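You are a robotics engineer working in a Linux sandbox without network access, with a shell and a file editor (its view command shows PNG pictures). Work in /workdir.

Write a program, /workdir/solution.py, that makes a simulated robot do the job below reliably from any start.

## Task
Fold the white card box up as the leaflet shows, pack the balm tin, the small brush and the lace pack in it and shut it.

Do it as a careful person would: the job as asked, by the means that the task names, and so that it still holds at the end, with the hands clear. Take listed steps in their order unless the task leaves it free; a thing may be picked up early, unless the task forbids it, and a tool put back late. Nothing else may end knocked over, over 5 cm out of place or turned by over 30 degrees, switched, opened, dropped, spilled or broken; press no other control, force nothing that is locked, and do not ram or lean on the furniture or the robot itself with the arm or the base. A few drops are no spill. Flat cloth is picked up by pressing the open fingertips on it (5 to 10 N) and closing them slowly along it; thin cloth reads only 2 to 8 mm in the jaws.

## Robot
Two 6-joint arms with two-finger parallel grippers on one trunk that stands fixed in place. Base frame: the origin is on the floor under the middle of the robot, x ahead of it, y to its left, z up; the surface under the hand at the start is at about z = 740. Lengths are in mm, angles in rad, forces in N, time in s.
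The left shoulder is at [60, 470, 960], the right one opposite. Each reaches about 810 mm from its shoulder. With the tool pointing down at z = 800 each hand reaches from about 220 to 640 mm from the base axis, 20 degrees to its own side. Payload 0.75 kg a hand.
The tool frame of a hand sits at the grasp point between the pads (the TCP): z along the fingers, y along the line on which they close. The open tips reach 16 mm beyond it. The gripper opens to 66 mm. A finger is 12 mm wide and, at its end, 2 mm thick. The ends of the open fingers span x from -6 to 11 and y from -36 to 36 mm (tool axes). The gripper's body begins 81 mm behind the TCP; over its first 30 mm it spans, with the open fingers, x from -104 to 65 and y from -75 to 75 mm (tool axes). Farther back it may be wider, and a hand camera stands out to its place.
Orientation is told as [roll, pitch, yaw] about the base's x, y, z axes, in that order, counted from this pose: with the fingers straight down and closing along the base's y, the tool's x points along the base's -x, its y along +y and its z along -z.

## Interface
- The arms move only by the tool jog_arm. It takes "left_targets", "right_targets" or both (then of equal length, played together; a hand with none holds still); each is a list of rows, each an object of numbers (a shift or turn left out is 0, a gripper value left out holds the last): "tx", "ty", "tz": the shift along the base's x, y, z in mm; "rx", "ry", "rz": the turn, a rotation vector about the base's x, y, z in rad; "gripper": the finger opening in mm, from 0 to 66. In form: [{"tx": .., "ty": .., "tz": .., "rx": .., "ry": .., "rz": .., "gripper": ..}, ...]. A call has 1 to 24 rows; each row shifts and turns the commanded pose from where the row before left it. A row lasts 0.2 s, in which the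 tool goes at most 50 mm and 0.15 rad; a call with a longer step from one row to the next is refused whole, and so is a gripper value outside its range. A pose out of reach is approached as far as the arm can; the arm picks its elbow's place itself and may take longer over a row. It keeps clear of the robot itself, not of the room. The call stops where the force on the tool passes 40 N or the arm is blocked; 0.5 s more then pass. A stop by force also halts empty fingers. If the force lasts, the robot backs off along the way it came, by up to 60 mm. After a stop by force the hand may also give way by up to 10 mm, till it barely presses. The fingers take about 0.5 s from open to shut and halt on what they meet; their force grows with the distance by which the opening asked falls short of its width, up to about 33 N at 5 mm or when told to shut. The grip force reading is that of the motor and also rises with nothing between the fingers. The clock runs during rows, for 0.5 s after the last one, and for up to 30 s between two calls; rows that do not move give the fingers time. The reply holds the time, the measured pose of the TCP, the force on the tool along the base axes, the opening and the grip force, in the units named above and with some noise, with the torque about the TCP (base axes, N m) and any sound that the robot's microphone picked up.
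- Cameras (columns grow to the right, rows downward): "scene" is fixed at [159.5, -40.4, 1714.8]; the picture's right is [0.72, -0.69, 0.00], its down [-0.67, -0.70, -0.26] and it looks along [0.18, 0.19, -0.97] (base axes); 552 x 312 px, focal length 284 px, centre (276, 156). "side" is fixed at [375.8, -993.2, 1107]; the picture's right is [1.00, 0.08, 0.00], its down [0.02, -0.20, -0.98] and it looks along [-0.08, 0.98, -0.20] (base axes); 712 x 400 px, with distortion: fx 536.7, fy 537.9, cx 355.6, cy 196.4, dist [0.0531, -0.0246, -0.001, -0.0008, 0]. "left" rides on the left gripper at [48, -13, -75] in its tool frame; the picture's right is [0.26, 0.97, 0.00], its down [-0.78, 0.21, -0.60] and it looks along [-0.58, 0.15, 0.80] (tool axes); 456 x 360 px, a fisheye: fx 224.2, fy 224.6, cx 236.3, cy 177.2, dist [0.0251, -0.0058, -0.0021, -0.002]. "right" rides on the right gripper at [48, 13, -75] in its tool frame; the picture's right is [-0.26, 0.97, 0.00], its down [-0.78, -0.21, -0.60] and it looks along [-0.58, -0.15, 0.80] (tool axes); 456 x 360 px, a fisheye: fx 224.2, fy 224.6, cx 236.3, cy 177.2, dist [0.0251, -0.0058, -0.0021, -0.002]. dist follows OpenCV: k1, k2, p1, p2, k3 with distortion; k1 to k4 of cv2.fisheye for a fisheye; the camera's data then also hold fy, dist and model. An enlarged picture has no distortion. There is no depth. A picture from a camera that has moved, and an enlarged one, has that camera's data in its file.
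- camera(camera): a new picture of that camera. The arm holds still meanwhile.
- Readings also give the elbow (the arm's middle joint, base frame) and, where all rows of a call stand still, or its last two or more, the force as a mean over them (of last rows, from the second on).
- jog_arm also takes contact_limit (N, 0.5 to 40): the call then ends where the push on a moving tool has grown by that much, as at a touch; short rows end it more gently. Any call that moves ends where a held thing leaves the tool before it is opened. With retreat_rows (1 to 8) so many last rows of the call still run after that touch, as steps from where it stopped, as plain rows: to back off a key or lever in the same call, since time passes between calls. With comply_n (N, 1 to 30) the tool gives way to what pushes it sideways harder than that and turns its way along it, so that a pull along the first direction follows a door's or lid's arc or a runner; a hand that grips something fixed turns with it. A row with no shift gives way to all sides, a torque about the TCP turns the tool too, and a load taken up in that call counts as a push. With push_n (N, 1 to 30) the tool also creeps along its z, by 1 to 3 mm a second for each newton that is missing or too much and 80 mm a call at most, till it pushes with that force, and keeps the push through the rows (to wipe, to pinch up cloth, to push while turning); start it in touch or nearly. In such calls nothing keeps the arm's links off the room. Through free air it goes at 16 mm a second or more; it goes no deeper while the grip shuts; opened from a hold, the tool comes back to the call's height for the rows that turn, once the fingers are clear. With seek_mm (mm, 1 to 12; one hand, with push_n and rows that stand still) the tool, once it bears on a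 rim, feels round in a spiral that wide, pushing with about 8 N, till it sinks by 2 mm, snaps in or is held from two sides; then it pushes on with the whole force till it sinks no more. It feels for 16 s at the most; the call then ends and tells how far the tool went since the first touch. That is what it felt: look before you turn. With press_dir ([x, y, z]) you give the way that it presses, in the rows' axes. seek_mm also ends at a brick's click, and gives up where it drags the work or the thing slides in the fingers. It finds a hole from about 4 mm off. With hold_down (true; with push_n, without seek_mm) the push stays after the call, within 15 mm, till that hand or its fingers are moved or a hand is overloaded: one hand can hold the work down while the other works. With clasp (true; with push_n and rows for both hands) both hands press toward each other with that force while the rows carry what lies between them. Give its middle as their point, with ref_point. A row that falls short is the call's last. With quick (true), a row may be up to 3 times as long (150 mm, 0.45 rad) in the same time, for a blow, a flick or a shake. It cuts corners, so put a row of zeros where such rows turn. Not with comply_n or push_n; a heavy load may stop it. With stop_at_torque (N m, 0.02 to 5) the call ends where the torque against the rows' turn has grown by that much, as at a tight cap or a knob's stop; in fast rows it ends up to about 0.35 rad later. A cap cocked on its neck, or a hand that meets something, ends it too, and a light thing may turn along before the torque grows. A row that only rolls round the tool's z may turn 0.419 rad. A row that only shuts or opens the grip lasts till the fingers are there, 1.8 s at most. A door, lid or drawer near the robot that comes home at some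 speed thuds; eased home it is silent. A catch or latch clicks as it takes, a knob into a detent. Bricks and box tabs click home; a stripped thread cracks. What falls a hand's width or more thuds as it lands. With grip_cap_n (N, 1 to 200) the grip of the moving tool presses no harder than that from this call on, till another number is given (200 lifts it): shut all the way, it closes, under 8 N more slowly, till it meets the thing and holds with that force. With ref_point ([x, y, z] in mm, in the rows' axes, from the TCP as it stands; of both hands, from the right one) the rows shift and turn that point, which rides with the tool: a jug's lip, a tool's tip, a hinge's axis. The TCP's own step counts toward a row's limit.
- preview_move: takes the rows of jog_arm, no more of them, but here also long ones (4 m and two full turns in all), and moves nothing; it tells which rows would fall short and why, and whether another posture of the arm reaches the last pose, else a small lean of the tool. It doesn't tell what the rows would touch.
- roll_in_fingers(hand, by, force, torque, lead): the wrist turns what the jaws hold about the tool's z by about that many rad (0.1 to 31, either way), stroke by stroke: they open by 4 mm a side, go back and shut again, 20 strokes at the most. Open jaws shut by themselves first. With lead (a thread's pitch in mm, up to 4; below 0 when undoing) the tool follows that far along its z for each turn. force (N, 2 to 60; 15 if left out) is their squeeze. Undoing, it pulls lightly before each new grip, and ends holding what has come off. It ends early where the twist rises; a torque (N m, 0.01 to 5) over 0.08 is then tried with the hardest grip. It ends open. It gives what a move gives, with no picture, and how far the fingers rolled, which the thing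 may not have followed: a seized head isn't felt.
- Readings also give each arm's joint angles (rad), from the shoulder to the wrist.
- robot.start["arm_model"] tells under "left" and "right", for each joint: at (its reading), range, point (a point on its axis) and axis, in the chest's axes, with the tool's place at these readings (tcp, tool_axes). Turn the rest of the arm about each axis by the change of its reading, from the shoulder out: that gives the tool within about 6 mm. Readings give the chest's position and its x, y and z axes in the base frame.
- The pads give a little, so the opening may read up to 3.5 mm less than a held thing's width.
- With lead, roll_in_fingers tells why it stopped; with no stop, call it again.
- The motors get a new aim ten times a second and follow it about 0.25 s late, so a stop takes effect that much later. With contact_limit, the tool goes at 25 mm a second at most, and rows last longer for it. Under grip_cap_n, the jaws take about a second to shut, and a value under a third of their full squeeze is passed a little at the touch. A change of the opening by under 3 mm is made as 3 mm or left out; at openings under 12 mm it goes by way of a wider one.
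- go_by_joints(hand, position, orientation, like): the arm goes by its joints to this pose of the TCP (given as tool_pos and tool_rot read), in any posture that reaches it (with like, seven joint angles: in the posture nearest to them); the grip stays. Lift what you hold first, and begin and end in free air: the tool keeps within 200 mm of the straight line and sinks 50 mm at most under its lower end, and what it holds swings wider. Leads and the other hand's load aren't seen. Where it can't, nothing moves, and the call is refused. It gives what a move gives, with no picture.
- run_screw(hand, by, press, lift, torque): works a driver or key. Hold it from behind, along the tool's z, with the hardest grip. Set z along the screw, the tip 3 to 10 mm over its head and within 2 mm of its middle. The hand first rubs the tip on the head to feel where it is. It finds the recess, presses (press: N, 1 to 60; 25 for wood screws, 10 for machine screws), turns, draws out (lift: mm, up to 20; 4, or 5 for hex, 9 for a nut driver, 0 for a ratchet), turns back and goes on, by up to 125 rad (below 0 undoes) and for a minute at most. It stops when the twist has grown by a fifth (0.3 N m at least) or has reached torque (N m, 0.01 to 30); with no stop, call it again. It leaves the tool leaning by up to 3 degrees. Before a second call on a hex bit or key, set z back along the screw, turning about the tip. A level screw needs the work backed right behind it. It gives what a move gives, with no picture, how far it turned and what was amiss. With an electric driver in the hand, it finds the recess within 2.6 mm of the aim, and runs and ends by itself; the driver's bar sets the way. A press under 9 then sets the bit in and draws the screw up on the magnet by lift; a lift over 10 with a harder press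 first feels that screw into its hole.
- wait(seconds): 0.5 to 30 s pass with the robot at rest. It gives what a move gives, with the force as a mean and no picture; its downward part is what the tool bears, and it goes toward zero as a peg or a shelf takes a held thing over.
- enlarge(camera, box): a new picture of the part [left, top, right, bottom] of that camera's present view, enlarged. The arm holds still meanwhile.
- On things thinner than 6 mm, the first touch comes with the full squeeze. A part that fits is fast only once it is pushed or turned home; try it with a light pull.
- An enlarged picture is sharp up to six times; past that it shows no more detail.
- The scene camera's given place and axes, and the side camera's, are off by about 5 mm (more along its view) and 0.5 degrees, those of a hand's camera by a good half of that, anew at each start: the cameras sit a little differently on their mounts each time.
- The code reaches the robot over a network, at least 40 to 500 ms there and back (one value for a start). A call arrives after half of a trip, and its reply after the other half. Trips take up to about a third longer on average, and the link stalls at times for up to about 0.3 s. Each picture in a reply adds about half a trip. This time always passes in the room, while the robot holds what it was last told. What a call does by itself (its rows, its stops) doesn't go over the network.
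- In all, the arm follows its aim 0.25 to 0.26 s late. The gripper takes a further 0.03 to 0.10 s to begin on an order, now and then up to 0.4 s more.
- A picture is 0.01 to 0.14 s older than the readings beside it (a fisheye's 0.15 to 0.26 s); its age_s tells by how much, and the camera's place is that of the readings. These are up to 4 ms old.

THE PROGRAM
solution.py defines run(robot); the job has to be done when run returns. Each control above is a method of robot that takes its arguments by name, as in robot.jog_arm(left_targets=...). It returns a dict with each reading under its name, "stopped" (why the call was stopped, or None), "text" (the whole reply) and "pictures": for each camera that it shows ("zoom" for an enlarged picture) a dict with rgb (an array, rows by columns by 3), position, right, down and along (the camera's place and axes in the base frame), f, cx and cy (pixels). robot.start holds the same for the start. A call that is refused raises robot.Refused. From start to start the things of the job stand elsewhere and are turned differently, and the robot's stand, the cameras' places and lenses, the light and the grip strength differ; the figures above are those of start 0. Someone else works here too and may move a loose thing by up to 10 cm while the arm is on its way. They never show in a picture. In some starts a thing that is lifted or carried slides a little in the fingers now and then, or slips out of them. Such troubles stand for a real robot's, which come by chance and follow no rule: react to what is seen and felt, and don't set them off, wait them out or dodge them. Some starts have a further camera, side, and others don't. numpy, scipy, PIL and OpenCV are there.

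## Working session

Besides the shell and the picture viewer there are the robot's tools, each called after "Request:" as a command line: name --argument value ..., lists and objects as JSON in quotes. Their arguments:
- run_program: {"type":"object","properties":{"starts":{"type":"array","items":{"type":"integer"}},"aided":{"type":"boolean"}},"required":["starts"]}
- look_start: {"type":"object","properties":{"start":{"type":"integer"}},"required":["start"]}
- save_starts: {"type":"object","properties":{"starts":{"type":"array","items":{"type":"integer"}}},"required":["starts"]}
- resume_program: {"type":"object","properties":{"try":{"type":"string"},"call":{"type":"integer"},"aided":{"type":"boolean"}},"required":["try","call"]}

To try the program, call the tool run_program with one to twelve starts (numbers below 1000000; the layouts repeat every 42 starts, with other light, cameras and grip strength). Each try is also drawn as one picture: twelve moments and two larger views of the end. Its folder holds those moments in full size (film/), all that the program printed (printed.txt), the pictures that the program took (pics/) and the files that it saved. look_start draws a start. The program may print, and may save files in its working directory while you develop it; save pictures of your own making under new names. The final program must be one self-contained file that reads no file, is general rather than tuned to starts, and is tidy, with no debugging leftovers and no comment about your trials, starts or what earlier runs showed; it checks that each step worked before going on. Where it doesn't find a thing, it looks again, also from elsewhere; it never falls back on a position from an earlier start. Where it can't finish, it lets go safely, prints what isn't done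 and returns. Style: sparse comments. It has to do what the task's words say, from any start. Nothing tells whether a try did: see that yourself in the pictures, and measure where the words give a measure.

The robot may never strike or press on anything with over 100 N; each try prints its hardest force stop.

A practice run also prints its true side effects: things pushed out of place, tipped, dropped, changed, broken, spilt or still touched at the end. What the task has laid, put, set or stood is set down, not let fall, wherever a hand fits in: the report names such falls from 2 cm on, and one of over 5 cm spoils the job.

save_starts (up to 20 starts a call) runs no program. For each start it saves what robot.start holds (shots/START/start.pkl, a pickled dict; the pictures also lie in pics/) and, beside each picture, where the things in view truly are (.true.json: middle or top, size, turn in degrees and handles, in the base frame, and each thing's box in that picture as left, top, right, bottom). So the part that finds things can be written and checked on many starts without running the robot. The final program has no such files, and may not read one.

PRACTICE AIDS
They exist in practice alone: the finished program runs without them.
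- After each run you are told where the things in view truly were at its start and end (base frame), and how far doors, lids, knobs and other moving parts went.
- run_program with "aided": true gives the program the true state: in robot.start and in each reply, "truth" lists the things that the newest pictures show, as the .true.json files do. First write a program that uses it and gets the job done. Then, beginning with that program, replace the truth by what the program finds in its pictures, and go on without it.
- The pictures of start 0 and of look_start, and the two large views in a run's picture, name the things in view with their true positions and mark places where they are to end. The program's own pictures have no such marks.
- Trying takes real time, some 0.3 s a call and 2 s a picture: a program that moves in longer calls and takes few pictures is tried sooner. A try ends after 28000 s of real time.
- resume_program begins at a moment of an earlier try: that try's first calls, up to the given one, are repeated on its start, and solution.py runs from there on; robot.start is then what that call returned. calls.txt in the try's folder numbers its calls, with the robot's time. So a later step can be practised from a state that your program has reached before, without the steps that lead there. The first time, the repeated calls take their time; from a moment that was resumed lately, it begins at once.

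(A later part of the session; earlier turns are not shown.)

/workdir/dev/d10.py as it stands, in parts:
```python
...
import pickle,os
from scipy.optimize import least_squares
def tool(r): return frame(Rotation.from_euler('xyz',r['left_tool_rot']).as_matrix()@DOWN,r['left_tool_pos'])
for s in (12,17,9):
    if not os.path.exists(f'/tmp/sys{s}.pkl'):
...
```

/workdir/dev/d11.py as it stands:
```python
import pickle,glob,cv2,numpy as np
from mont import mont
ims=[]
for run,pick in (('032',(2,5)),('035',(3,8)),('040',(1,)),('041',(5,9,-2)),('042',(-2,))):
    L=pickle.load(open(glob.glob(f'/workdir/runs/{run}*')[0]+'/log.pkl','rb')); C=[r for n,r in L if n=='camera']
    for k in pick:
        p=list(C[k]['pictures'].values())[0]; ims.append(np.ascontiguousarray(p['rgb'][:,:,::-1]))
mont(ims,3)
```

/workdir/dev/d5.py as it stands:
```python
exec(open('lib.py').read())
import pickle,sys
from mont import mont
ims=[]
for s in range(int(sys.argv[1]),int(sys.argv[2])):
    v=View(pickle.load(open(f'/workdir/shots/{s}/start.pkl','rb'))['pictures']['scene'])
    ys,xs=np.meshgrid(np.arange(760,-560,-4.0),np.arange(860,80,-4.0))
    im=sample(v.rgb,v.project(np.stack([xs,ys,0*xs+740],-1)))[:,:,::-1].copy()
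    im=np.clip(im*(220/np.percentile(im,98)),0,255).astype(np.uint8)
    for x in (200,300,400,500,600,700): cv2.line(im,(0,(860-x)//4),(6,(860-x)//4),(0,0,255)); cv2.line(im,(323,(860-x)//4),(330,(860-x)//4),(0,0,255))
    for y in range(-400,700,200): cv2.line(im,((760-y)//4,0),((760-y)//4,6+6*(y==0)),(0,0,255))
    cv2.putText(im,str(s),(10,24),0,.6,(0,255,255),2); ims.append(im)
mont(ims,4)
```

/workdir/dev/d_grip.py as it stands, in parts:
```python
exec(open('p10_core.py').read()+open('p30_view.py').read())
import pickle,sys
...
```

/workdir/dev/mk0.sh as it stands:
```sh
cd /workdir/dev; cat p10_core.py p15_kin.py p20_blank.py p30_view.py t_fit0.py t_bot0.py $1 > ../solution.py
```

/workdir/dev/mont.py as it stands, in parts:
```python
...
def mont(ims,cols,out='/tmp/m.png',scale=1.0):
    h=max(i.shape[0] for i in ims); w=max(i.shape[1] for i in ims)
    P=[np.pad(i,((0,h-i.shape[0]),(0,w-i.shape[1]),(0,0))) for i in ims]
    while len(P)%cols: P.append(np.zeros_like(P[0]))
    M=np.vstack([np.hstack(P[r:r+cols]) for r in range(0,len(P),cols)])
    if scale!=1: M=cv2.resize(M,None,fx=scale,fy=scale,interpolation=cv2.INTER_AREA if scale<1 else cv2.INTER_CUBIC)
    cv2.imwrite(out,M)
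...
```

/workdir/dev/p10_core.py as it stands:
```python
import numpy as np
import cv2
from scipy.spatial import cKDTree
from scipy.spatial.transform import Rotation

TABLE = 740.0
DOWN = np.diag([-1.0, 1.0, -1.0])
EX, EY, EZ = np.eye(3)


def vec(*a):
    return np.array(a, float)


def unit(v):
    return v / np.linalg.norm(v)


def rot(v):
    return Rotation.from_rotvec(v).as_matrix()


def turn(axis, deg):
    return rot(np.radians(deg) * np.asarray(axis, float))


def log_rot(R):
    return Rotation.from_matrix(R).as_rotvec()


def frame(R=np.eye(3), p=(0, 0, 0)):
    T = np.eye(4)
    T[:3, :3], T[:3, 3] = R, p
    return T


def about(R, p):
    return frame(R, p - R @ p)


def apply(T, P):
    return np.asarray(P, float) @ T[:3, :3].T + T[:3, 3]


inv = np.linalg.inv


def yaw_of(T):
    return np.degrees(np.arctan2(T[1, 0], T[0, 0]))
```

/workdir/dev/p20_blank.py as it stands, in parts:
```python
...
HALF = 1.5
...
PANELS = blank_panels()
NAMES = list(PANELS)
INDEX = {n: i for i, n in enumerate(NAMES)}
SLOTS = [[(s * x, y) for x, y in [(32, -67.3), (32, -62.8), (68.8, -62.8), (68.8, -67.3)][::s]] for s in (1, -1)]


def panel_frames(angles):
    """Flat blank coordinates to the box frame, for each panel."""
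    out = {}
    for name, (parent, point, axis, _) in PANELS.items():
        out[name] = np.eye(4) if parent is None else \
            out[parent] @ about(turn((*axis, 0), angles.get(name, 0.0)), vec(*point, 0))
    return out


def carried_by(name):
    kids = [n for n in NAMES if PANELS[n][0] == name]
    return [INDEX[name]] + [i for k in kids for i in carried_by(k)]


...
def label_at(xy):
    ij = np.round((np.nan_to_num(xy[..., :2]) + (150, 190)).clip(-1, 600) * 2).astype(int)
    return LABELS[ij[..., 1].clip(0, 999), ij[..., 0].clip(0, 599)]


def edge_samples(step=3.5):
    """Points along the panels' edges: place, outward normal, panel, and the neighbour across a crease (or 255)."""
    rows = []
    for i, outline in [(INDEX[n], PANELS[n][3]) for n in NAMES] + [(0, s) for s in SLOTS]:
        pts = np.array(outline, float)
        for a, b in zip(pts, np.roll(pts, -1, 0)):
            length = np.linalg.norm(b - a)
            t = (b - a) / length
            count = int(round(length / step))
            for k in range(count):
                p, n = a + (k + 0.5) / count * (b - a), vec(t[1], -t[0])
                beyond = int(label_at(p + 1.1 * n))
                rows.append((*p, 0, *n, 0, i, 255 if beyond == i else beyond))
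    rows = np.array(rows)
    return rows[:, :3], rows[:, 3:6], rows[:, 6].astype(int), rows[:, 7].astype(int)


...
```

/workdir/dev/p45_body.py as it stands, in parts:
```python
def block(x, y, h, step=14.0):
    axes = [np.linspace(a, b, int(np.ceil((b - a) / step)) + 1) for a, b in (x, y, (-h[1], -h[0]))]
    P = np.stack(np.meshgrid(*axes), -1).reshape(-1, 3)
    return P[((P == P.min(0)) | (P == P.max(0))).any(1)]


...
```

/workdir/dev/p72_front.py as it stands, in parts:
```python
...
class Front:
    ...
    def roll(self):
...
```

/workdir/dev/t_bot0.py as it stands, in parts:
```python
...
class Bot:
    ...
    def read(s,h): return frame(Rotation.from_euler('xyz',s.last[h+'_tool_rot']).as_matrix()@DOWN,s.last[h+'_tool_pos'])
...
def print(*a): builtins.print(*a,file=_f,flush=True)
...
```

View /tmp/m.png

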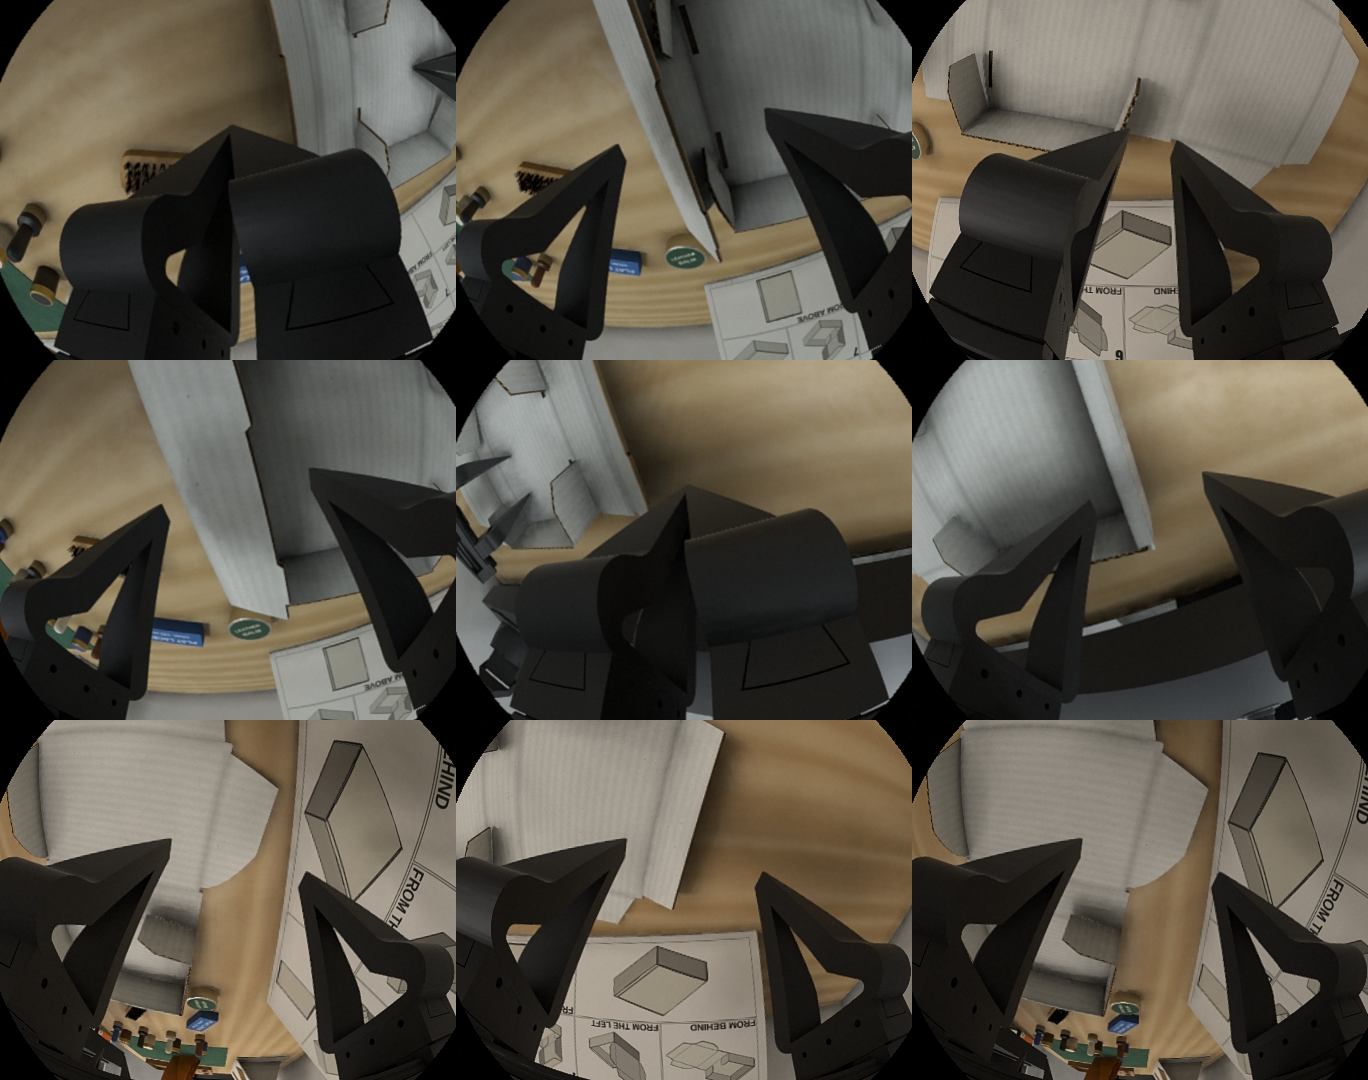

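View /workdir/start0/pics/000_scene.png

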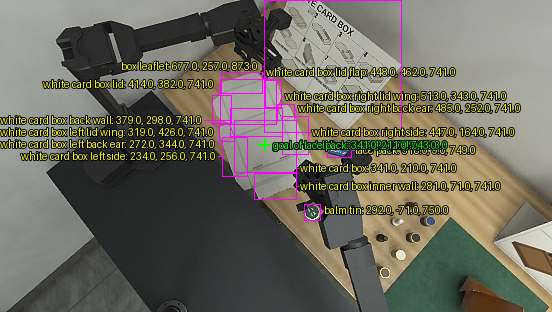

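```bash
cd /workdir/dev; mkdir -p old; cp *.py *.sh old/; rm -f e[0-9]*.py d[0-9].py d10.py d11.py t_bot0.py t_fit0.py base0.py mk0.sh d_col.py d_grip.py d_sys.py plot.py rect.py; cp old/d5.py .
cat > p15_kin.py <<'E'
SHOULDER = {"left": vec(60, 470, 960), "right": vec(60, -470, 960)}
HANDED = {"left": -1.0, "right": 1.0}
JOINT_LOW = vec(-3.05, -1.81, 0.035, -3.05, -1.83, -3.05)
JOINT_HIGH = vec(3.05, 1.22, 3.10, 3.05, 2.19, 3.05)
UPPER_ARM, FOREARM, WRIST = vec(60, 0, 300), 300.0, 199.7
FLANGE = np.array([[0, 0, 1.0], [0, 1, 0], [-1, 0, 0]])
TIP = frame(p=(2.9, 0, 16))


def chain(hand, q):
    """The tool's frame, with each joint's axis and a point on it."""
    s = HANDED[hand]
    R, p, axes, points = np.eye(3), SHOULDER[hand], [], []
    for axis, angle, link in ((s * EZ, q[0], 0 * EX), (EY, q[1], UPPER_ARM), (EY, q[2] - np.pi / 2, FOREARM * EX),
                              (s * EX, q[3], 0 * EX), (EY, q[4], WRIST * EX), (s * EX, q[5], 0 * EX)):
        axes.append(R @ axis)
        points.append(p)
        R = R @ rot(axis * angle)
        p = p + R @ link
    return frame(R @ FLANGE, p), np.array(axes), np.array(points)


def joints_for(hand, T):
    """Elbow-up joint angles for a tool frame; the arm is stretched where that is out of reach."""
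    s, upper = HANDED[hand], np.linalg.norm(UPPER_ARM)
    w = T[:3, 3] - WRIST * T[:3, 2] - SHOULDER[hand]
    d = np.clip(np.linalg.norm(w), 60, upper + FOREARM - 0.01)
    lean = np.arctan2(np.hypot(w[0], w[1]), w[2]) - np.arccos((upper ** 2 + d * d - FOREARM ** 2) / (2 * upper * d))
    bend = np.pi - np.arccos((upper ** 2 + FOREARM ** 2 - d * d) / (2 * upper * FOREARM))
    kink = np.arctan2(UPPER_ARM[0], UPPER_ARM[2])
    q = vec(s * np.arctan2(w[1], w[0]), lean - kink, bend + kink, 0, 0, 0)
    M = (rot(s * q[0] * EZ) @ rot((q[1] + q[2] - np.pi / 2) * EY)).T @ T[:3, :3] @ FLANGE.T
    q[3:] = s * np.arctan2(M[1, 0], -M[2, 0]), np.arccos(np.clip(M[0, 0], -1, 1)), s * np.arctan2(M[0, 1], M[0, 2])
    return q


def nearest_wrist(q, near):
    """The same tool frame with the wrist turned the way that lies nearest to the given joint angles."""
    ways = [q.copy(), q * vec(1, 1, 1, 1, -1, 1) + vec(0, 0, 0, np.pi, 0, np.pi)]
    for way in ways:
        way[3::2] += 2 * np.pi * np.round((near[3::2] - way[3::2]) / (2 * np.pi))
    return min(ways, key=lambda way: abs(way - near).sum())


E
python3 - <<'E'
s=open('p10_core.py').read()
s=s.replace('''def rot(v):
    return Rotation.from_rotvec(v).as_matrix()
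''','''def rot(v):
    return cv2.Rodrigues(np.asarray(v, float))[0]
''')
s=s.replace("from scipy.spatial import cKDTree\n","from scipy.optimize import least_squares\nfrom scipy.spatial import cKDTree\n")
s=s.rstrip('\n')+'''


def planar(x, y, yaw, z=TABLE):
    return frame(turn(EZ, yaw), (x, y, z))


def between(A, B, share):
    R = rot(share * log_rot(B[:3, :3] @ A[:3, :3].T)) @ A[:3, :3]
    return frame(R, A[:3, 3] + share * (B[:3, 3] - A[:3, 3]))


def gap(A, B):
    return np.linalg.norm(B[:3, 3] - A[:3, 3]), np.degrees(np.linalg.norm(log_rot(B[:3, :3] @ A[:3, :3].T)))


def raised(T, by):
    return frame(p=by * EZ) @ T


def grid(*axes):
    return np.stack(np.meshgrid(*axes, indexing="ij"), -1).reshape(-1, len(axes))


class Stuck(Exception):
    """A step that can't be brought about."""


'''
open('p10_core.py','w').write(s)
s=open('p20_blank.py').read()
i=s.index('def edge_samples')
s=s[:i]+'''def cut_edges(step=4.0):
    """Points along the cut edges: place, outward normal and panel."""
    rows = []
    for i, outline in [(INDEX[n], PANELS[n][3]) for n in NAMES] + [(0, s) for s in SLOTS]:
        pts = np.array(outline, float)
        for a, b in zip(pts, np.roll(pts, -1, 0)):
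            length = np.linalg.norm(b - a)
            t = (b - a) / length
            count = int(round(length / step))
            for k in range(count):
                p, n = a + (k + 0.5) / count * (b - a), vec(t[1], -t[0])
                if label_at(p + 1.1 * n) in (255, i):
                    rows.append((*p, 0, *n, 0, i))
    rows = np.array(rows)
    return rows[:, :3], rows[:, 3:6], rows[:, 6].astype(int)


EDGE_AT, EDGE_OUT, EDGE_PANEL = cut_edges()


def first_hit(frames, eye, points, skip):
    """Along each ray from eye through a point: the share of that way to the first panel other than skip."""
    e = np.einsum("pji,pj->pi", frames[:, :3, :3], eye - frames[:, :3, 3])[:, None]
    d = (points - eye) @ frames[:, :3, :3]
    t = (np.sign(e[..., 2]) * HALF - e[..., 2]) / np.where(abs(d[..., 2]) < 1e-9, 1e-9, d[..., 2])
    panel = np.arange(len(NAMES))[:, None]
    return np.where((t > 0) & (label_at(e + t[..., None] * d) == panel) & (panel != skip), t, np.inf).min(0)


def card_borders(frames, eye, focal):
    """Where a camera sees white card end: place, tangent, the way off the white, and panel."""
    M = frames[EDGE_PANEL]
    middle = np.einsum("nij,nj->ni", M[:, :3, :3], EDGE_AT) + M[:, :3, 3]
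    out = np.einsum("nij,nj->ni", M[:, :3, :3], EDGE_OUT)
    far = np.linalg.norm(eye - middle, axis=1)
    sight = (eye - middle) / far[:, None]
    up = M[:, :3, 2] * np.sign((sight * M[:, :3, 2]).sum(1))[:, None]
    face, cut = (sight * up).sum(1), (sight * out).sum(1)
    near, rear = middle + HALF * up, middle - HALF * up
    seen = first_hit(frames, eye, near - out, EDGE_PANEL) > 1 - 1 / far
    beyond = np.where(cut[:, None] > 0, rear + 3.5 * unit_rows(face[:, None] * out - cut[:, None] * up), near + 4 * out)
    behind = first_hit(frames, eye, beyond, EDGE_PANEL)
    backed, brown = np.isfinite(behind), 2 * HALF * cut * focal / far > 1.2
    a = seen & np.where(face > 0.12, brown | ~backed, brown & backed)
    b = seen & brown & backed & (behind > 1 + 3 / far)
    along = np.cross(up, out)
    off = out - up * (cut[:, None] > 0)
    return [np.concatenate([p[a], q[b]]) for p, q in ((near, rear), (along, along), (off, up), (EDGE_PANEL, EDGE_PANEL))]


'''
s=s.replace('''def panel_frames(angles):
    """Flat blank coordinates to the box frame, for each panel."""
    out = {}
    for name, (parent, point, axis, _) in PANELS.items():
        out[name] = np.eye(4) if parent is None else \\
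            out[parent] @ about(turn((*axis, 0), angles.get(name, 0.0)), vec(*point, 0))
    return out
''','''def panel_frames(angles):
    """Flat blank coordinates to the box frame, for each panel."""
    out = [np.eye(4)]
    for name in HINGES:
        parent, point, axis, _ = PANELS[name]
        out.append(out[INDEX[parent]] @ about(turn((*axis, 0), angles.get(name, 0.0)), vec(*point, 0)))
    return np.array(out)
''').replace("NAMES = list(PANELS)\n","NAMES = list(PANELS)\nHINGES = NAMES[1:]\n")
open('p20_blank.py','w').write(s)
s=open('p10_core.py').read()
s=s.replace("def rot(v):","def unit_rows(v):\n    return v / (np.linalg.norm(v, axis=-1, keepdims=True) + 1e-9)\n\n\ndef rot(v):")
open('p10_core.py','w').write(s)
E
cat > p30_view.py <<'E'
def sample(image, uv):
    return cv2.remap(image, uv[..., 0].astype(np.float32), uv[..., 1].astype(np.float32), cv2.INTER_LINEAR,
                     borderMode=cv2.BORDER_REPLICATE)


def disc(radius):
    return cv2.getStructuringElement(cv2.MORPH_ELLIPSE, (2 * int(radius) + 1,) * 2)


class View:
    """A picture with its camera."""

    def __init__(self, pic):
        self.rgb = np.asarray(pic["rgb"])
        self.h, self.w = self.rgb.shape[:2]
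        axes = Rotation.from_matrix(np.array([pic["right"], pic["down"], pic["along"]], float).T).as_matrix()
        self.pose = frame(axes, pic["position"])
        self.focal = vec(pic["f"], pic.get("fy", pic["f"]))
        self.centre = vec(pic["cx"], pic["cy"]) - 0.5
        self.dist = np.asarray(pic["dist"], float) if pic.get("model") == "fisheye" else None
        self.colour = cv2.GaussianBlur(self.rgb.astype(np.float32), (0, 0), 0.6)
        self.grey = self.colour.mean(-1)

    def pixel(self, P):
        """Camera coordinates to pixels."""
        if self.dist is None:
            return P[..., :2] / np.maximum(P[..., 2:], 1.0) * self.focal + self.centre
        r = np.maximum(np.hypot(P[..., 0], P[..., 1]), 1e-9)
        a = np.arctan2(r, P[..., 2]).clip(0, 1.4)
        bent = a * np.polyval([*self.dist[::-1], 1], a * a)
        return P[..., :2] * (bent / r)[..., None] * self.focal + self.centre

    def project(self, P):
        return self.pixel(apply(inv(self.pose), P))

    def inside(self, uv, margin=2):
        ok = (uv >= margin).all(-1) & (uv[..., 0] < self.w - 1 - margin) & (uv[..., 1] < self.h - 1 - margin)
        if self.dist is not None:
            ok &= np.linalg.norm(uv - self.centre, axis=-1) < 236 - margin
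        return ok

    def normals(self, C, P, along, off):
        """Pixels of edge points, with the picture's normals there; C takes the points to camera coordinates."""
        uv = self.pixel(apply(C, P))
        t = unit_rows(self.pixel(apply(C, P + 0.1 * along)) - uv)
        n = np.stack([t[:, 1], -t[:, 0]], 1)
        return uv, n * np.sign((n * (self.pixel(apply(C, P + 0.1 * off)) - uv)).sum(1))[:, None]


def finger_outline(opening):
    """Points on the fingers' outline in the tool frame, with tangent and outward direction."""
    P, along, off = [], [], []
    for s in (-1, 1):
        y = s * (opening / 2 + 0.35)
        far, near, outer = vec(-1.89, y, 16), vec(7.74, y, 16), vec(7.74, y + s * 2.77, 16)
        for start, way, span, count, outward in (
                (far, vec(-0.351, s * 0.095, -1), (2, 50), 20, -EX), (near, far - near, (0.15, 0.85), 6, EZ),
                (outer, vec(0.216, s * 0.391, -1), (2, 22), 12, s * EY)):
            P += [start + k * way for k in np.linspace(*span, count)]
            along += [way] * count
            off += [outward] * count
    return np.array(P), np.array(along), np.array(off)


def find_mount(view, lens, opening):
    """The hand camera's true frame on the tool, from where it sees the fingers; None if they don't stand out."""
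    outline, spread, x = finger_outline(opening), vec(3, 3, 3, 0.01, 0.01, 0.01), np.zeros(6)

    def mount(x):
        return frame(rot(x[3:]), x[:3]) @ lens

    def misses(x):
        return ((found - view.pixel(apply(inv(mount(x)), outline[0]))) * n).sum(1) * strong
    for reach in (14, 10, 6, 4, 3, 2, 2):
        uv, n = view.normals(inv(mount(x)), *outline)
        steps = np.arange(-reach - 1, reach + 1.01, 0.25)
        profile = sample(view.grey, uv[:, None] + steps[:, None] * n[:, None])
        rise, at = profile[:, 8:] - profile[:, :-8], steps[4:-4]
        best = (rise * np.exp(-0.5 * (at / reach) ** 2) / (profile[:, :-8] + 10) ** 0.7).argmax(1)
        weight = np.maximum(rise, 0) ** 3 * (abs(at - at[best][:, None]) < 1.6) + 1e-9
        found, strong = uv + (weight @ at / weight.sum(1))[:, None] * n, rise[np.arange(len(uv)), best] > 12
        x = least_squares(lambda x: np.r_[misses(x) / max(0.3, reach / 5), x / spread], x, x_scale=spread,
                          loss="cauchy", max_nfev=20).x
    return mount(x) if (strong & (abs(misses(x)) < 0.5)).mean() > 0.75 else None


E
cat > p35_track.py <<'E'
def whiteness(view):
    """1 on the card's faces, 0 on wood and cut edges, nan on the robot."""
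    warm = (view.colour[..., 0] - view.colour[..., 2]) / (view.grey + 6)
    level = np.percentile(view.grey, 90)
    white = np.percentile(warm[view.grey > 0.6 * level], 8) + 0.04
    shade = view.grey / (cv2.morphologyEx(view.grey, cv2.MORPH_CLOSE, disc(5)) + 1)
    image = (1 - (warm - white) / 0.45).clip(0, 1) * ((shade - 0.35) / 0.55).clip(0, 1)
    dark = (view.grey < 0.36 * level) & ((warm < white + 0.25) | (view.grey < 0.15 * level))
    image[cv2.dilate(cv2.morphologyEx(dark.astype(np.uint8), cv2.MORPH_OPEN, disc(3)), disc(2)) > 0] = np.nan
    return image.astype(np.float32)


class Evidence:
    """For each direction and pixel, how much speaks for an end of the card near by."""

    def __init__(self, view, white, slack):
        self.view, layers = view, []
        uv = np.stack(np.meshgrid(np.arange(view.w), np.arange(view.h)), -1)
        for angle in np.arange(16) * np.pi / 8:
            n = vec(np.cos(angle), np.sin(angle))
            step = sum(sample(white, uv - 1.7 * n + k * n[::-1] * (1, -1)) - sample(white, uv + 1.7 * n + k * n[::-1] * (1, -1))
                       for k in (-2, 2)) / 2
            known = np.nan_to_num(step).clip(0, 0.6)
            score = (cv2.dilate(known, disc(slack)) + cv2.dilate(known, disc(max(1, slack / 2)))) / 2 - 0.22
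            layers.append(np.where(np.isnan(step) | ~view.inside(uv, 3), 0, score))
        self.layers = np.array(layers, np.float32)

    def score(self, uv, n):
        layer = np.round(np.arctan2(n[:, 1], n[:, 0]) * 8 / np.pi).astype(int) % 16
        ij = np.round(uv).astype(int)
        return self.layers[layer, ij[..., 1].clip(0, self.view.h - 1), ij[..., 0].clip(0, self.view.w - 1)].sum(-1)


PART = {"left": slice(0, 6), "right": slice(6, 12), "scene": slice(12, 18), "pose": slice(18, 21),
        "hinges": slice(21, 35), "wobble": slice(35, 41)}
JOINT_DOUBT = np.radians([1.5, 0.7, 0.7, 3.5, 2.5, 3.0])


class Tracker:
    """Kalman filter over the joints' and the scene camera's offsets, the box's place and its creases' angles."""

    def __init__(self):
        self.x = np.zeros(41)
        self.cov = np.diag(np.r_[JOINT_DOUBT, JOINT_DOUBT, 5, 5, 8, [0.009] * 3, [1] * 3, [0.3] * 14, [1] * 6] ** 2)

    @property
    def pose(self):
        return planar(*self.x[PART["pose"]], TABLE + HALF)

    @property
    def angles(self):
        return dict(zip(HINGES, self.x[PART["hinges"]]))

    def doubt(self, name):
        i = PART["hinges"].start + HINGES.index(name)
        return np.sqrt(self.cov[i, i])

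    def reset(self, part, value, spread):
        self.x[part], self.cov[part], self.cov[:, part] = value, 0, 0
        self.cov[part, part] = np.diag(np.square(spread))

    def expect(self, name, angle, spread):
        i = PART["hinges"].start + HINGES.index(name)
        self.reset(slice(i, i + 1), angle, [spread])

    def moved(self, far=10.0, angle=4.0, to=None):
        to = self.pose if to is None else to
        self.reset(PART["pose"], (*to[:2, 3], yaw_of(to)), (far, far, angle))

    def shaken(self, names, spread):
        for name in names:
            self.expect(name, self.angles[name], np.hypot(self.doubt(name), spread))

    def camera(self, given, arm):
        """The camera's true frame, and how it shifts and turns with each entry of the state."""
        moves = np.zeros((6, len(self.x)))
        if arm is None:
            offset = self.x[PART["scene"]]
            T = frame(rot(offset[3:]) @ given[:3, :3], given[:3, 3] + offset[:3])
            centres = [("scene", T[:3, 3])]
        else:
            T, centres = arm.true(given @ inv(arm.lens)) @ arm.mount, []
            _, axes, points = chain(arm.hand, arm.joints + arm.offsets)
            moves[:, PART[arm.hand]] = np.vstack([np.cross(points, axes).T, axes.T])
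        wobble, pivot = self.x[PART["wobble"]], apply(T, 100 * EZ)
        for part, centre in centres + [("wobble", pivot)]:
            moves[:, PART[part]] = np.block([[np.eye(3), np.cross(centre, np.eye(3)).T], [np.zeros((3, 3)), np.eye(3)]])
        spin = np.radians(1) * np.r_[np.cross(self.pose[:3, 3], EZ), EZ]
        moves[:, PART["pose"]] = -np.c_[np.eye(6)[:, :2], spin]
        return frame(p=wobble[:3]) @ about(rot(wobble[3:]), pivot) @ T, moves

    def search_pose(self, view, white, camera, spread):
        mm = np.linalg.norm(camera[:3, 3] - self.pose[:3, 3]) / view.focal[0]
        firm = np.ones(len(NAMES), bool)
        for name in HINGES:
            firm[carried_by(name)] &= self.doubt(name) < 8
        reach, start = 2.5 * spread, self.x[PART["pose"]].copy()
        while True:
            step = max(reach[0] / 12, 2.5 * mm)
            evidence = Evidence(view, white, min(12, max(2, 0.8 * step / mm)))
            C = inv(camera) @ self.pose
            *border, panel = card_borders(panel_frames(self.angles), inv(C)[:3, 3], view.focal[0])
            P, along, off = (v[firm[panel]][::2] for v in border)
            shifts = grid(*[np.arange(-reach[0], reach[0] + 1, step)] * 2, [0])
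            best = (-np.inf,)
            for yaw in np.arange(-reach[2], reach[2] + 0.1, step / 3):
                place = self.x[PART["pose"]] + yaw * EZ
                C = inv(camera) @ planar(*place, TABLE + HALF)
                uv = view.pixel(apply(C, P) + (shifts @ camera[:3, :3])[:, None])
                score = evidence.score(uv, view.normals(C, P, along, off)[1])
                score = score - 0.2 * (((place + shifts - start) / spread) ** 2).sum(1)
                best = max(best, (score.max(), *(place + shifts[score.argmax()])))
            self.x[PART["pose"]] = best[1:]
            if step <= 2.5 * mm:
                return
            reach = 1.6 * vec(step, step, step / 3)

    def search_hinges(self, view, white, camera):
        loose = [name for name in HINGES if self.doubt(name) > 3]
        evidence, C, start = Evidence(view, white, 2), inv(camera) @ self.pose, self.angles
        for name in loose * (2 if len(loose) > 1 else 1):
            scores, spread = [], self.doubt(name)
            for angle in np.arange(max(-25, start[name] - 3 * spread), min(125, start[name] + 3 * spread), 2.0):
                border = card_borders(panel_frames({**self.angles, name: angle}), inv(C)[:3, 3], view.focal[0])
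                score = evidence.score(*view.normals(C, *border[:3]))
                scores.append((score - 0.3 * ((angle - start[name]) / spread) ** 2, angle))
            self.x[PART["hinges"].start + HINGES.index(name)] = max(scores)[1]

    def measure(self, view, white, camera, moves, reach):
        """Distances from the model's borders to the picture's, and how the state changes them."""
        frames, C = panel_frames(self.angles), inv(camera) @ self.pose
        P, along, off, panel = card_borders(frames, inv(C)[:3, 3], view.focal[0])
        uv, n = view.normals(C, P, along, off)
        steps = np.arange(-reach - 2, reach + 2.01, 0.5)
        profile = sum(sample(white, (uv + k * n[:, ::-1] * (1, -1))[:, None] + steps[:, None] * n[:, None])
                      for k in (-1.5, 0, 1.5)) / 3
        drop, at = profile[:, :-5] - profile[:, 5:], steps[:-5] + 1.25
        open_to_view = view.inside(uv, 4) & ~np.isnan(drop[:, abs(at) < 2]).any(1)
        drop = np.nan_to_num(drop)
        best = (drop.clip(0, 0.6) * np.exp(-0.5 * (at / reach) ** 2) + 0.2 * drop).argmax(1)
        weight = drop.clip(0) ** 3 * (abs(at - at[best][:, None]) < 1.6) + 1e-9
        found = open_to_view & (drop[np.arange(len(P)), best] > 0.2)
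        W = apply(self.pose, P)
        g = np.stack([((view.pixel(apply(inv(camera), W + 0.01 * e)) - uv) * n).sum(1) * 100 for e in np.eye(3)], 1)
        A = -np.hstack([g, np.cross(W, g)]) @ moves
        for k, name in enumerate(HINGES):
            F, (_, point, axis, _) = self.pose @ frames[k + 1], PANELS[name]
            swing = np.cross(F[:3, :3] @ vec(*axis, 0), W - apply(F, (*point, 0)))
            A[:, PART["hinges"].start + k] = np.isin(panel, carried_by(name)) * (swing * g).sum(1) * np.radians(1)
        return A[found], (weight @ at / weight.sum(1))[found], panel[found], panel[open_to_view]

    def update(self, view, arm, wobble=1.0):
        """Fits the state to a picture; it is kept, and True returned, only if the outline then matches."""
        self.reset(PART["wobble"], 0, wobble * vec(0.6, 0.6, 0.6, 0.004, 0.004, 0.004))
        white, before = whiteness(view), self.x.copy()
        camera, moves = self.camera(view.pose, arm)
        spread = np.sqrt(np.diag(moves @ self.cov @ moves.T))
        lever = np.c_[np.eye(3), np.cross(np.eye(3), self.pose[:3, 3]).T] @ moves
        far = np.sqrt(np.diag(lever @ self.cov @ lever.T)[:2].max())
        rough = np.degrees(spread[3:5].max()) > 1
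        if far > 2.5:
            self.search_pose(view, white, camera, vec(far, far, np.degrees(spread[5])))
        self.search_hinges(view, white, camera)
        trust = inv(self.cov)
        for reach in (24, 16, 10, 7) * int(rough) + (5, 4, 3, 2):
            A, y, found, visible = self.measure(view, white, *self.camera(view.pose, arm), reach)
            change = np.zeros(len(before))
            for k in range(5):
                scale = max(0.7, reach / (1.5 + k))
                weight = 1 / (2.5 * scale * (1 + ((y - A @ change) / scale) ** 2)) ** 2
                H = A.T @ (A * weight[:, None]) + trust
                change = np.linalg.solve(H, A.T @ (weight * y) - trust @ (self.x - before))
            self.x += change
        close = found[abs(y - A @ change) < 1.2]
        self.matched, self.visible = (np.bincount(p, minlength=len(NAMES)) for p in (close, visible))
        if len(close) < max(35, 0.6 * len(visible)):
            self.x[:] = before
            return False
        self.cov = inv(H)
        return True


E
cat > p40_arm.py <<'E'
def stance(K, at, lean=0.0, pitch=0.0, side=0.0):
    """Fingertip frame, closing along K's x and leaning toward it; the point side mm along the jaws is put at at."""
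    R = turn(EY, lean) @ turn(EX, pitch) @ turn(EZ, -90) @ DOWN
    return K @ frame(R, vec(*at) - side * R[:, 1])


def flipped(T, flip=True):
    return T @ frame(turn(EZ, 180)) if flip else T


class Arm:
    """One arm. Its poses are frames midway between the fingertips, with the joints' offsets taken out."""

    def __init__(self, robot, hand, offsets):
        self.robot, self.hand, self.offsets = robot, hand, offsets
        self.note(robot.start)
        self.lens = self.mount = None

    def note(self, reply):
        def get(key):
            return np.array(reply[f"{self.hand}_{key}"], float)
        self.read = frame(Rotation.from_euler("xyz", get("tool_rot")).as_matrix() @ DOWN, get("tool_pos"))
        self.joints = get("joint angles")[[0, 1, 3, 4, 5, 6]]
        self.force, self.torque = get("ft_force"), get("wrist_torque")
        self.width, self.squeeze = float(get("width")), float(get("grasp_force"))
        self.heard = reply["text"].partition("heard")[2].split("\n")[0]

    def true(self, read):
        return chain(self.hand, self.joints + self.offsets)[0] @ inv(chain(self.hand, self.joints)[0]) @ read

    @property
    def pose(self):
        return self.true(self.read) @ TIP

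    def solve(self, T):
        return joints_for(self.hand, T @ inv(TIP))

    def raw(self, T, near):
        """What the readings tell when the fingertips are at T, and the joints' true angles there."""
        q = nearest_wrist(self.solve(T), near)
        return chain(self.hand, q - self.offsets)[0] @ inv(chain(self.hand, q)[0]) @ T @ inv(TIP), q

    def picture(self):
        return View(self.robot.camera(camera=self.hand)["pictures"][self.hand])

    def send(self, rows, **options):
        for i in range(0, len(rows), 24):
            reply = self.robot.jog_arm(**{self.hand + "_targets": rows[i:i + 24]}, **options)
            self.note(reply)
            if reply["stopped"]:
                return False
        return True

    def play(self, poses, grips=None, start=None, step=38.0, swing=7.0, **options):
        """Through these poses in one go, counted from start (else from where the hand is)."""
        A, rows = self.pose if start is None else start, []
        P, q = self.raw(A, self.joints)
        for i, B in enumerate(poses):
            far, angle = gap(A, B)
            count = int(max(far / step, angle / swing)) + 1
            for k in range(count):
                Q, q = self.raw(between(A, B, (k + 1) / count), q)
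                move = np.r_[Q[:3, 3] - P[:3, 3], log_rot(Q[:3, :3] @ P[:3, :3].T)]
                parts = int(max(np.linalg.norm(move[:3]) / 49, np.linalg.norm(move[3:]) / 0.148)) + 1
                row = dict(zip(("tx", "ty", "tz", "rx", "ry", "rz"), map(float, move / parts)))
                if grips is not None and grips[i] is not None:
                    row["gripper"] = float(np.clip(grips[i], 0, 66))
                rows, P = rows + [row] * parts, Q
            A = B
        return self.send(rows, **options)

    def go(self, T, grip=None, within=1.5, tries=4, **options):
        """To a pose in free air, correcting till it is there."""
        for _ in range(tries):
            if not self.play([T], [grip], **options):
                return False
            far, angle = gap(self.pose, T)
            if far < within and angle < within / 2:
                break
        return gap(self.pose, T)[0] < max(8, within)

    def nudge(self, by, grip=None, **options):
        return self.play([frame(p=by) @ self.pose], [grip], **options)

    def grip(self, width, cap=200):
        return self.send([{"gripper": float(width)}], grip_cap_n=cap)

    def tipped(self, T, span=575.0):
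        """T, leant toward the shoulder about its fingertips as far as the reach asks for."""
        axis = unit(np.cross(T[:3, 3] - SHOULDER[self.hand], EZ))
        for angle in range(0, 50, 2):
            leant = about(turn(axis, angle), T[:3, 3]) @ T
            if np.linalg.norm(apply(leant, -216 * EZ) - SHOULDER[self.hand]) < span:
                break
        return leant

    def strain(self, poses):
        """How awkward a run of poses is for the joints: 0 if easy, over 10 if it can't be done."""
        q = np.array([self.solve(T) for T in poses])
        q[:, 3::2] = np.unwrap(q[:, 3::2], axis=0)
        room = min((q - JOINT_LOW).min(), (JOINT_HIGH - q).min())
        span = max(np.linalg.norm(apply(T, -216 * EZ) - SHOULDER[self.hand]) for T in poses)
        worst = max(0, (0.35 - room) / 0.3, (0.45 - q[:, 4].min()) / 0.4, (span - 565) / 37)
        return 10 * worst ** 2

    def travel(self, T, grip=None, height=TABLE + 130):
        """Up, across by the joints' way, and down to T."""
        height = max(height, T[2, 3])
        poses = [raised(self.pose, max(0, height - self.pose[2, 3]))]
        top = raised(T, height - T[2, 3])
        start, end = nearest_wrist(self.solve(poses[0]), self.joints), self.solve(top)
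        count = int(abs(end - start).max() / 0.35) + 1
        for k in range(1, count):
            R = chain(self.hand, start + (end - start) * k / count)[0][:3, :3]
            poses.append(frame(R, between(poses[0], top, k / count)[:3, 3]))
        return self.play(poses + [top], [None] + [grip] * len(poses)) and self.go(T, grip, 4)

    def press(self, force, most=50.0):
        """Down in small steps till the reading has that force."""
        while self.force[2] < force and most > 0:
            step = float(np.clip((force - self.force[2]) / 2.5, 1.0, 5.0))
            most -= step
            if not self.send([{"tz": -step}]):
                return False
        return self.force[2] >= force

    def slide(self, T, force):
        """Along the table to T, keeping up the press."""
        for _ in range(int(gap(self.pose, T)[0] / 25 + gap(self.pose, T)[1] / 8) + 4):
            far, angle = gap(self.pose, T)
            if far < 3 and angle < 1.5:
                break
            B = between(self.pose, T, 1 / max(1, far / 25, angle / 8))
            B[2, 3] = self.pose[2, 3] + np.clip((self.force[2] - force) / 4, -2, 3)
            if not self.play([B], step=9, swing=3):
                return False
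        return True


E
cat > lib.py <<'E'
import glob,pickle,sys,time
for f in sorted(glob.glob('/workdir/dev/p[0-9]*.py')): exec(open(f).read())
exec(open('/workdir/dev/t_draw.py').read())
from mont import mont
np.set_printoptions(precision=1, suppress=True, linewidth=200)
class FakeArm(Arm):
    def __init__(s,hand,offsets=np.zeros(6)): s.hand=hand; s.offsets=offsets
    def note(s,r): Arm.note(s,{**r,'text':''})
FL,FR=FakeArm('left'),FakeArm('right')
E
cat > t_draw.py <<'E'
def overlay(tr,view,arm,white=False):
    im=view.rgb[:,:,::-1]; im=np.clip(im*(220/np.percentile(im,98)),0,255).astype(np.uint8)
    if white:
        w=whiteness(view); im=np.repeat((np.nan_to_num(w)*200).astype(np.uint8)[...,None],3,2); im[np.isnan(w)]=(90,0,0)
    im=np.ascontiguousarray(im); cam,_=tr.camera(view.pose,arm); C=inv(cam)@tr.pose
    P=card_borders(panel_frames(tr.angles),inv(C)[:3,3],view.focal[0])[0]
    for u in view.pixel(apply(C,P)):
        if view.inside(u): im[int(round(u[1])),int(round(u[0]))]=(0,0,255); im[int(round(u[1])),int(round(u[0]))+1]=(0,0,255)
    return im
E
cat > d1.py <<'E'
exec(open('lib.py').read())
for s in (12,17,9):
    L=pickle.load(open(f'/workdir/runs/045_start{s}/log.pkl','rb')); st=L[0][1]; tr=Tracker()
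    a=FakeArm('left',tr.x[PART['left']]); a.note(st); v=View(st['pictures']['left']); a.lens=inv(a.read)@v.pose; a.mount=find_mount(v,a.lens,a.width)
    tr.moved(70,22,planar(420,250,0)); t=time.time(); v=View(st['pictures']['scene']); ok=tr.update(v,None); B=L[2][1]['true']['pose']
    print(s,'scene',ok,tr.x[PART['pose']],B[:2,3],yaw_of(B),tr.matched.sum(),tr.visible.sum(),'%.1fs'%(time.time()-t)); ims=[overlay(tr,v,None)[:,:456]]; k=0
    for n,r in L:
        if 'left_joint angles' in r: a.note(r)
        if n!='camera': continue
        v=View(r['pictures']['left']); t=time.time(); ok=tr.update(v,a); k+=1
        if k<7 or k%8==0: print(k,ok,tr.matched.sum(),tr.visible.sum(),np.degrees(a.offsets),tr.x[PART['pose']],'wob',tr.x[35:38],np.degrees(tr.x[38:]),'%.1fs'%(time.time()-t))
        if k in (1,2): ims.append(overlay(tr,v,a,k==2))
    if s==12: keep=ims
    if s==17: mont(keep+ims,3)
E
python3 d1.py
```

```text
12 scene True [400.  299.2  -6.2] [392. 300.] -7.0 387 405 1.1s
1 True 118 118 [ 0.2  0.1  0.  -3.8 -2.7  2.1] [402.1 308.1  -6.3] wob [-0. -0. -0.] [ 0. -0.  0.] 1.3s
2 True 220 220 [ 0.5  0.   0.2 -3.8 -2.7  2.5] [401.7 305.7  -6.2] wob [-0.   0.1 -0. ] [ 0. -0.  0.] 0.7s
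3 True 210 218 [ 0.7  0.   0.2 -3.9 -2.7  2.8] [401.5 305.   -6.2] wob [-0.   0.1 -0.1] [ 0.1  0.  -0. ] 0.4s
4 True 149 154 [ 0.8 -0.   0.3 -4.  -2.7  2.9] [401.  305.   -6.2] wob [ 0.1 -0.2  0.1] [ 0. -0.  0.] 0.3s
5 True 269 270 [ 0.8 -0.   0.3 -4.1 -2.8  3. ] [401.  305.3  -6.2] wob [ 0.1  0.  -0.4] [ 0.1 -0.1  0. ] 0.4s
6 True 159 164 [ 0.8 -0.   0.3 -4.  -2.8  3. ] [400.9 305.1  -6.2] wob [ 0.3 -0.1  0.1] [-0.  -0.1  0. ] 0.3s
8 True 209 209 [ 0.7 -0.   0.3 -4.  -2.8  2.9] [401.  305.3  -6.2] wob [ 0.1 -0.  -0.1] [ 0.1 -0.1 -0. ] 0.4s
16 True 206 206 [ 0.7 -0.   0.3 -4.  -2.8  2.9] [401.  305.3  -6.2] wob [0.1 0.  0.1] [ 0.  -0.   0.1] 0.4s
24 True 152 152 [ 0.7 -0.1  0.4 -4.  -2.9  2.9] [400.6 305.2  -6.2] wob [ 0.1 -0.1 -0.1] [ 0.  -0.1 -0. ] 0.3s
17 scene True [420.7 250.5  28.1] [423. 257.] 28.0 311 336 1.0s
1 True 201 211 [ 1.9  0.3  0.1 -6.1 -1.5 -1.2] [427.3 259.8  28.1] wob [-0. -0. -0.] [ 0. -0. -0.] 1.1s
2 True 136 136 [ 2.   0.3  0.  -5.8 -1.3 -1.5] [425.3 259.1  28.2] wob [ 0.1 -0.1  0.1] [-0.  -0.  -0.1] 0.3s
3 True 221 221 [ 2.   0.3 -0.  -5.9 -1.3 -1.4] [425.5 258.5  28.2] wob [-0.2 -0.1  0. ] [ 0.  0. -0.] 0.3s
4 True 255 262 [ 1.9  0.2  0.1 -5.9 -1.4 -1.5] [425.9 259.8  28.2] wob [ 0.3  0.1 -0.1] [ 0.  -0.2  0.1] 0.3s
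5 True 127 168 [ 2.   0.3 -0.1 -5.9 -1.3 -1.4] [426.2 259.   28.2] wob [ 0.4 -0.3  0.1] [-0.1 -0.2  0. ] 0.3s
6 True 168 183 [ 2.   0.3 -0.  -6.  -1.4 -1.4] [425.7 259.2  28.2] wob [ 0.5 -0.1  0. ] [ 0.  -0.1  0.1] 0.4s
8 True 170 170 [ 2.   0.3 -0.1 -6.  -1.3 -1.3] [425.9 259.1  28.2] wob [-0.2  0.2 -0.1] [0.  0.1 0. ] 0.3s
16 True 148 188 [ 1.9  0.4 -0.2 -6.  -1.3 -1.4] [426.2 259.5  28.2] wob [ 0.3 -0.1  0. ] [ 0.1 -0.1  0.1] 0.3s
24 True 205 210 [ 2.   0.4 -0.2 -6.  -1.3 -1.4] [426.2 259.2  28.2] wob [-0.2  0.1 -0.3] [-0.   0.  -0.1] 0.4s
9 scene True [474.4 236.1  14.7] [471. 230.] 15.000000000000002 364 371 1.1s
1 True 126 126 [ 0.2  0.1  0.1 -2.2  0.2 -2.9] [473.3 234.5  14.8] wob [ 0.  0. -0.] [-0.  0. -0.] 1.2s
2 True 224 224 [ 0.5  0.3 -0.1 -2.   0.4 -2.5] [472.8 232.   14.9] wob [-0.1 -0.1 -0.2] [0.1 0.1 0. ] 0.7s
3 True 220 225 [ 0.2  0.4 -0.3 -1.9  0.6 -3. ] [472.9 233.8  14.8] wob [ 0.4 -0.1 -0. ] [ 0.1  0.  -0. ] 0.3s
4 True 157 157 [ 0.2  0.4 -0.3 -1.9  0.6 -3. ] [472.9 233.8  14.8] wob [0.1 0.  0.2] [ 0. -0. -0.] 0.3s
5 True 192 192 [ 0.3  0.3 -0.1 -1.9  0.7 -2.9] [471.3 233.3  14.9] wob [0.2 0.4 0.1] [ 0.  -0.1 -0. ] 0.3s
6 True 259 259 [ 0.2  0.4 -0.2 -1.8  0.7 -3. ] [472.1 233.4  14.9] wob [-0.1  0.6 -0.1] [ 0.  -0.1 -0. ] 0.3s
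8 True 136 137 [ 0.3  0.3 -0.2 -1.9  0.7 -2.9] [471.5 232.6  14.9] wob [0.  0.4 0.3] [ 0.1 -0.1 -0.1] 0.3s
16 True 127 127 [ 0.3  0.3 -0.2 -1.9  0.8 -2.7] [471.1 232.8  15. ] wob [-0.3 -0.4  0. ] [-0.1  0.1 -0.1] 0.3s
24 True 182 182 [ 0.4  0.3 -0.2 -1.9  0.8 -2.7] [471.  232.5  15. ] wob [ 0.3  0.2 -0.2] [ 0.1 -0.1  0.1] 0.3s
```

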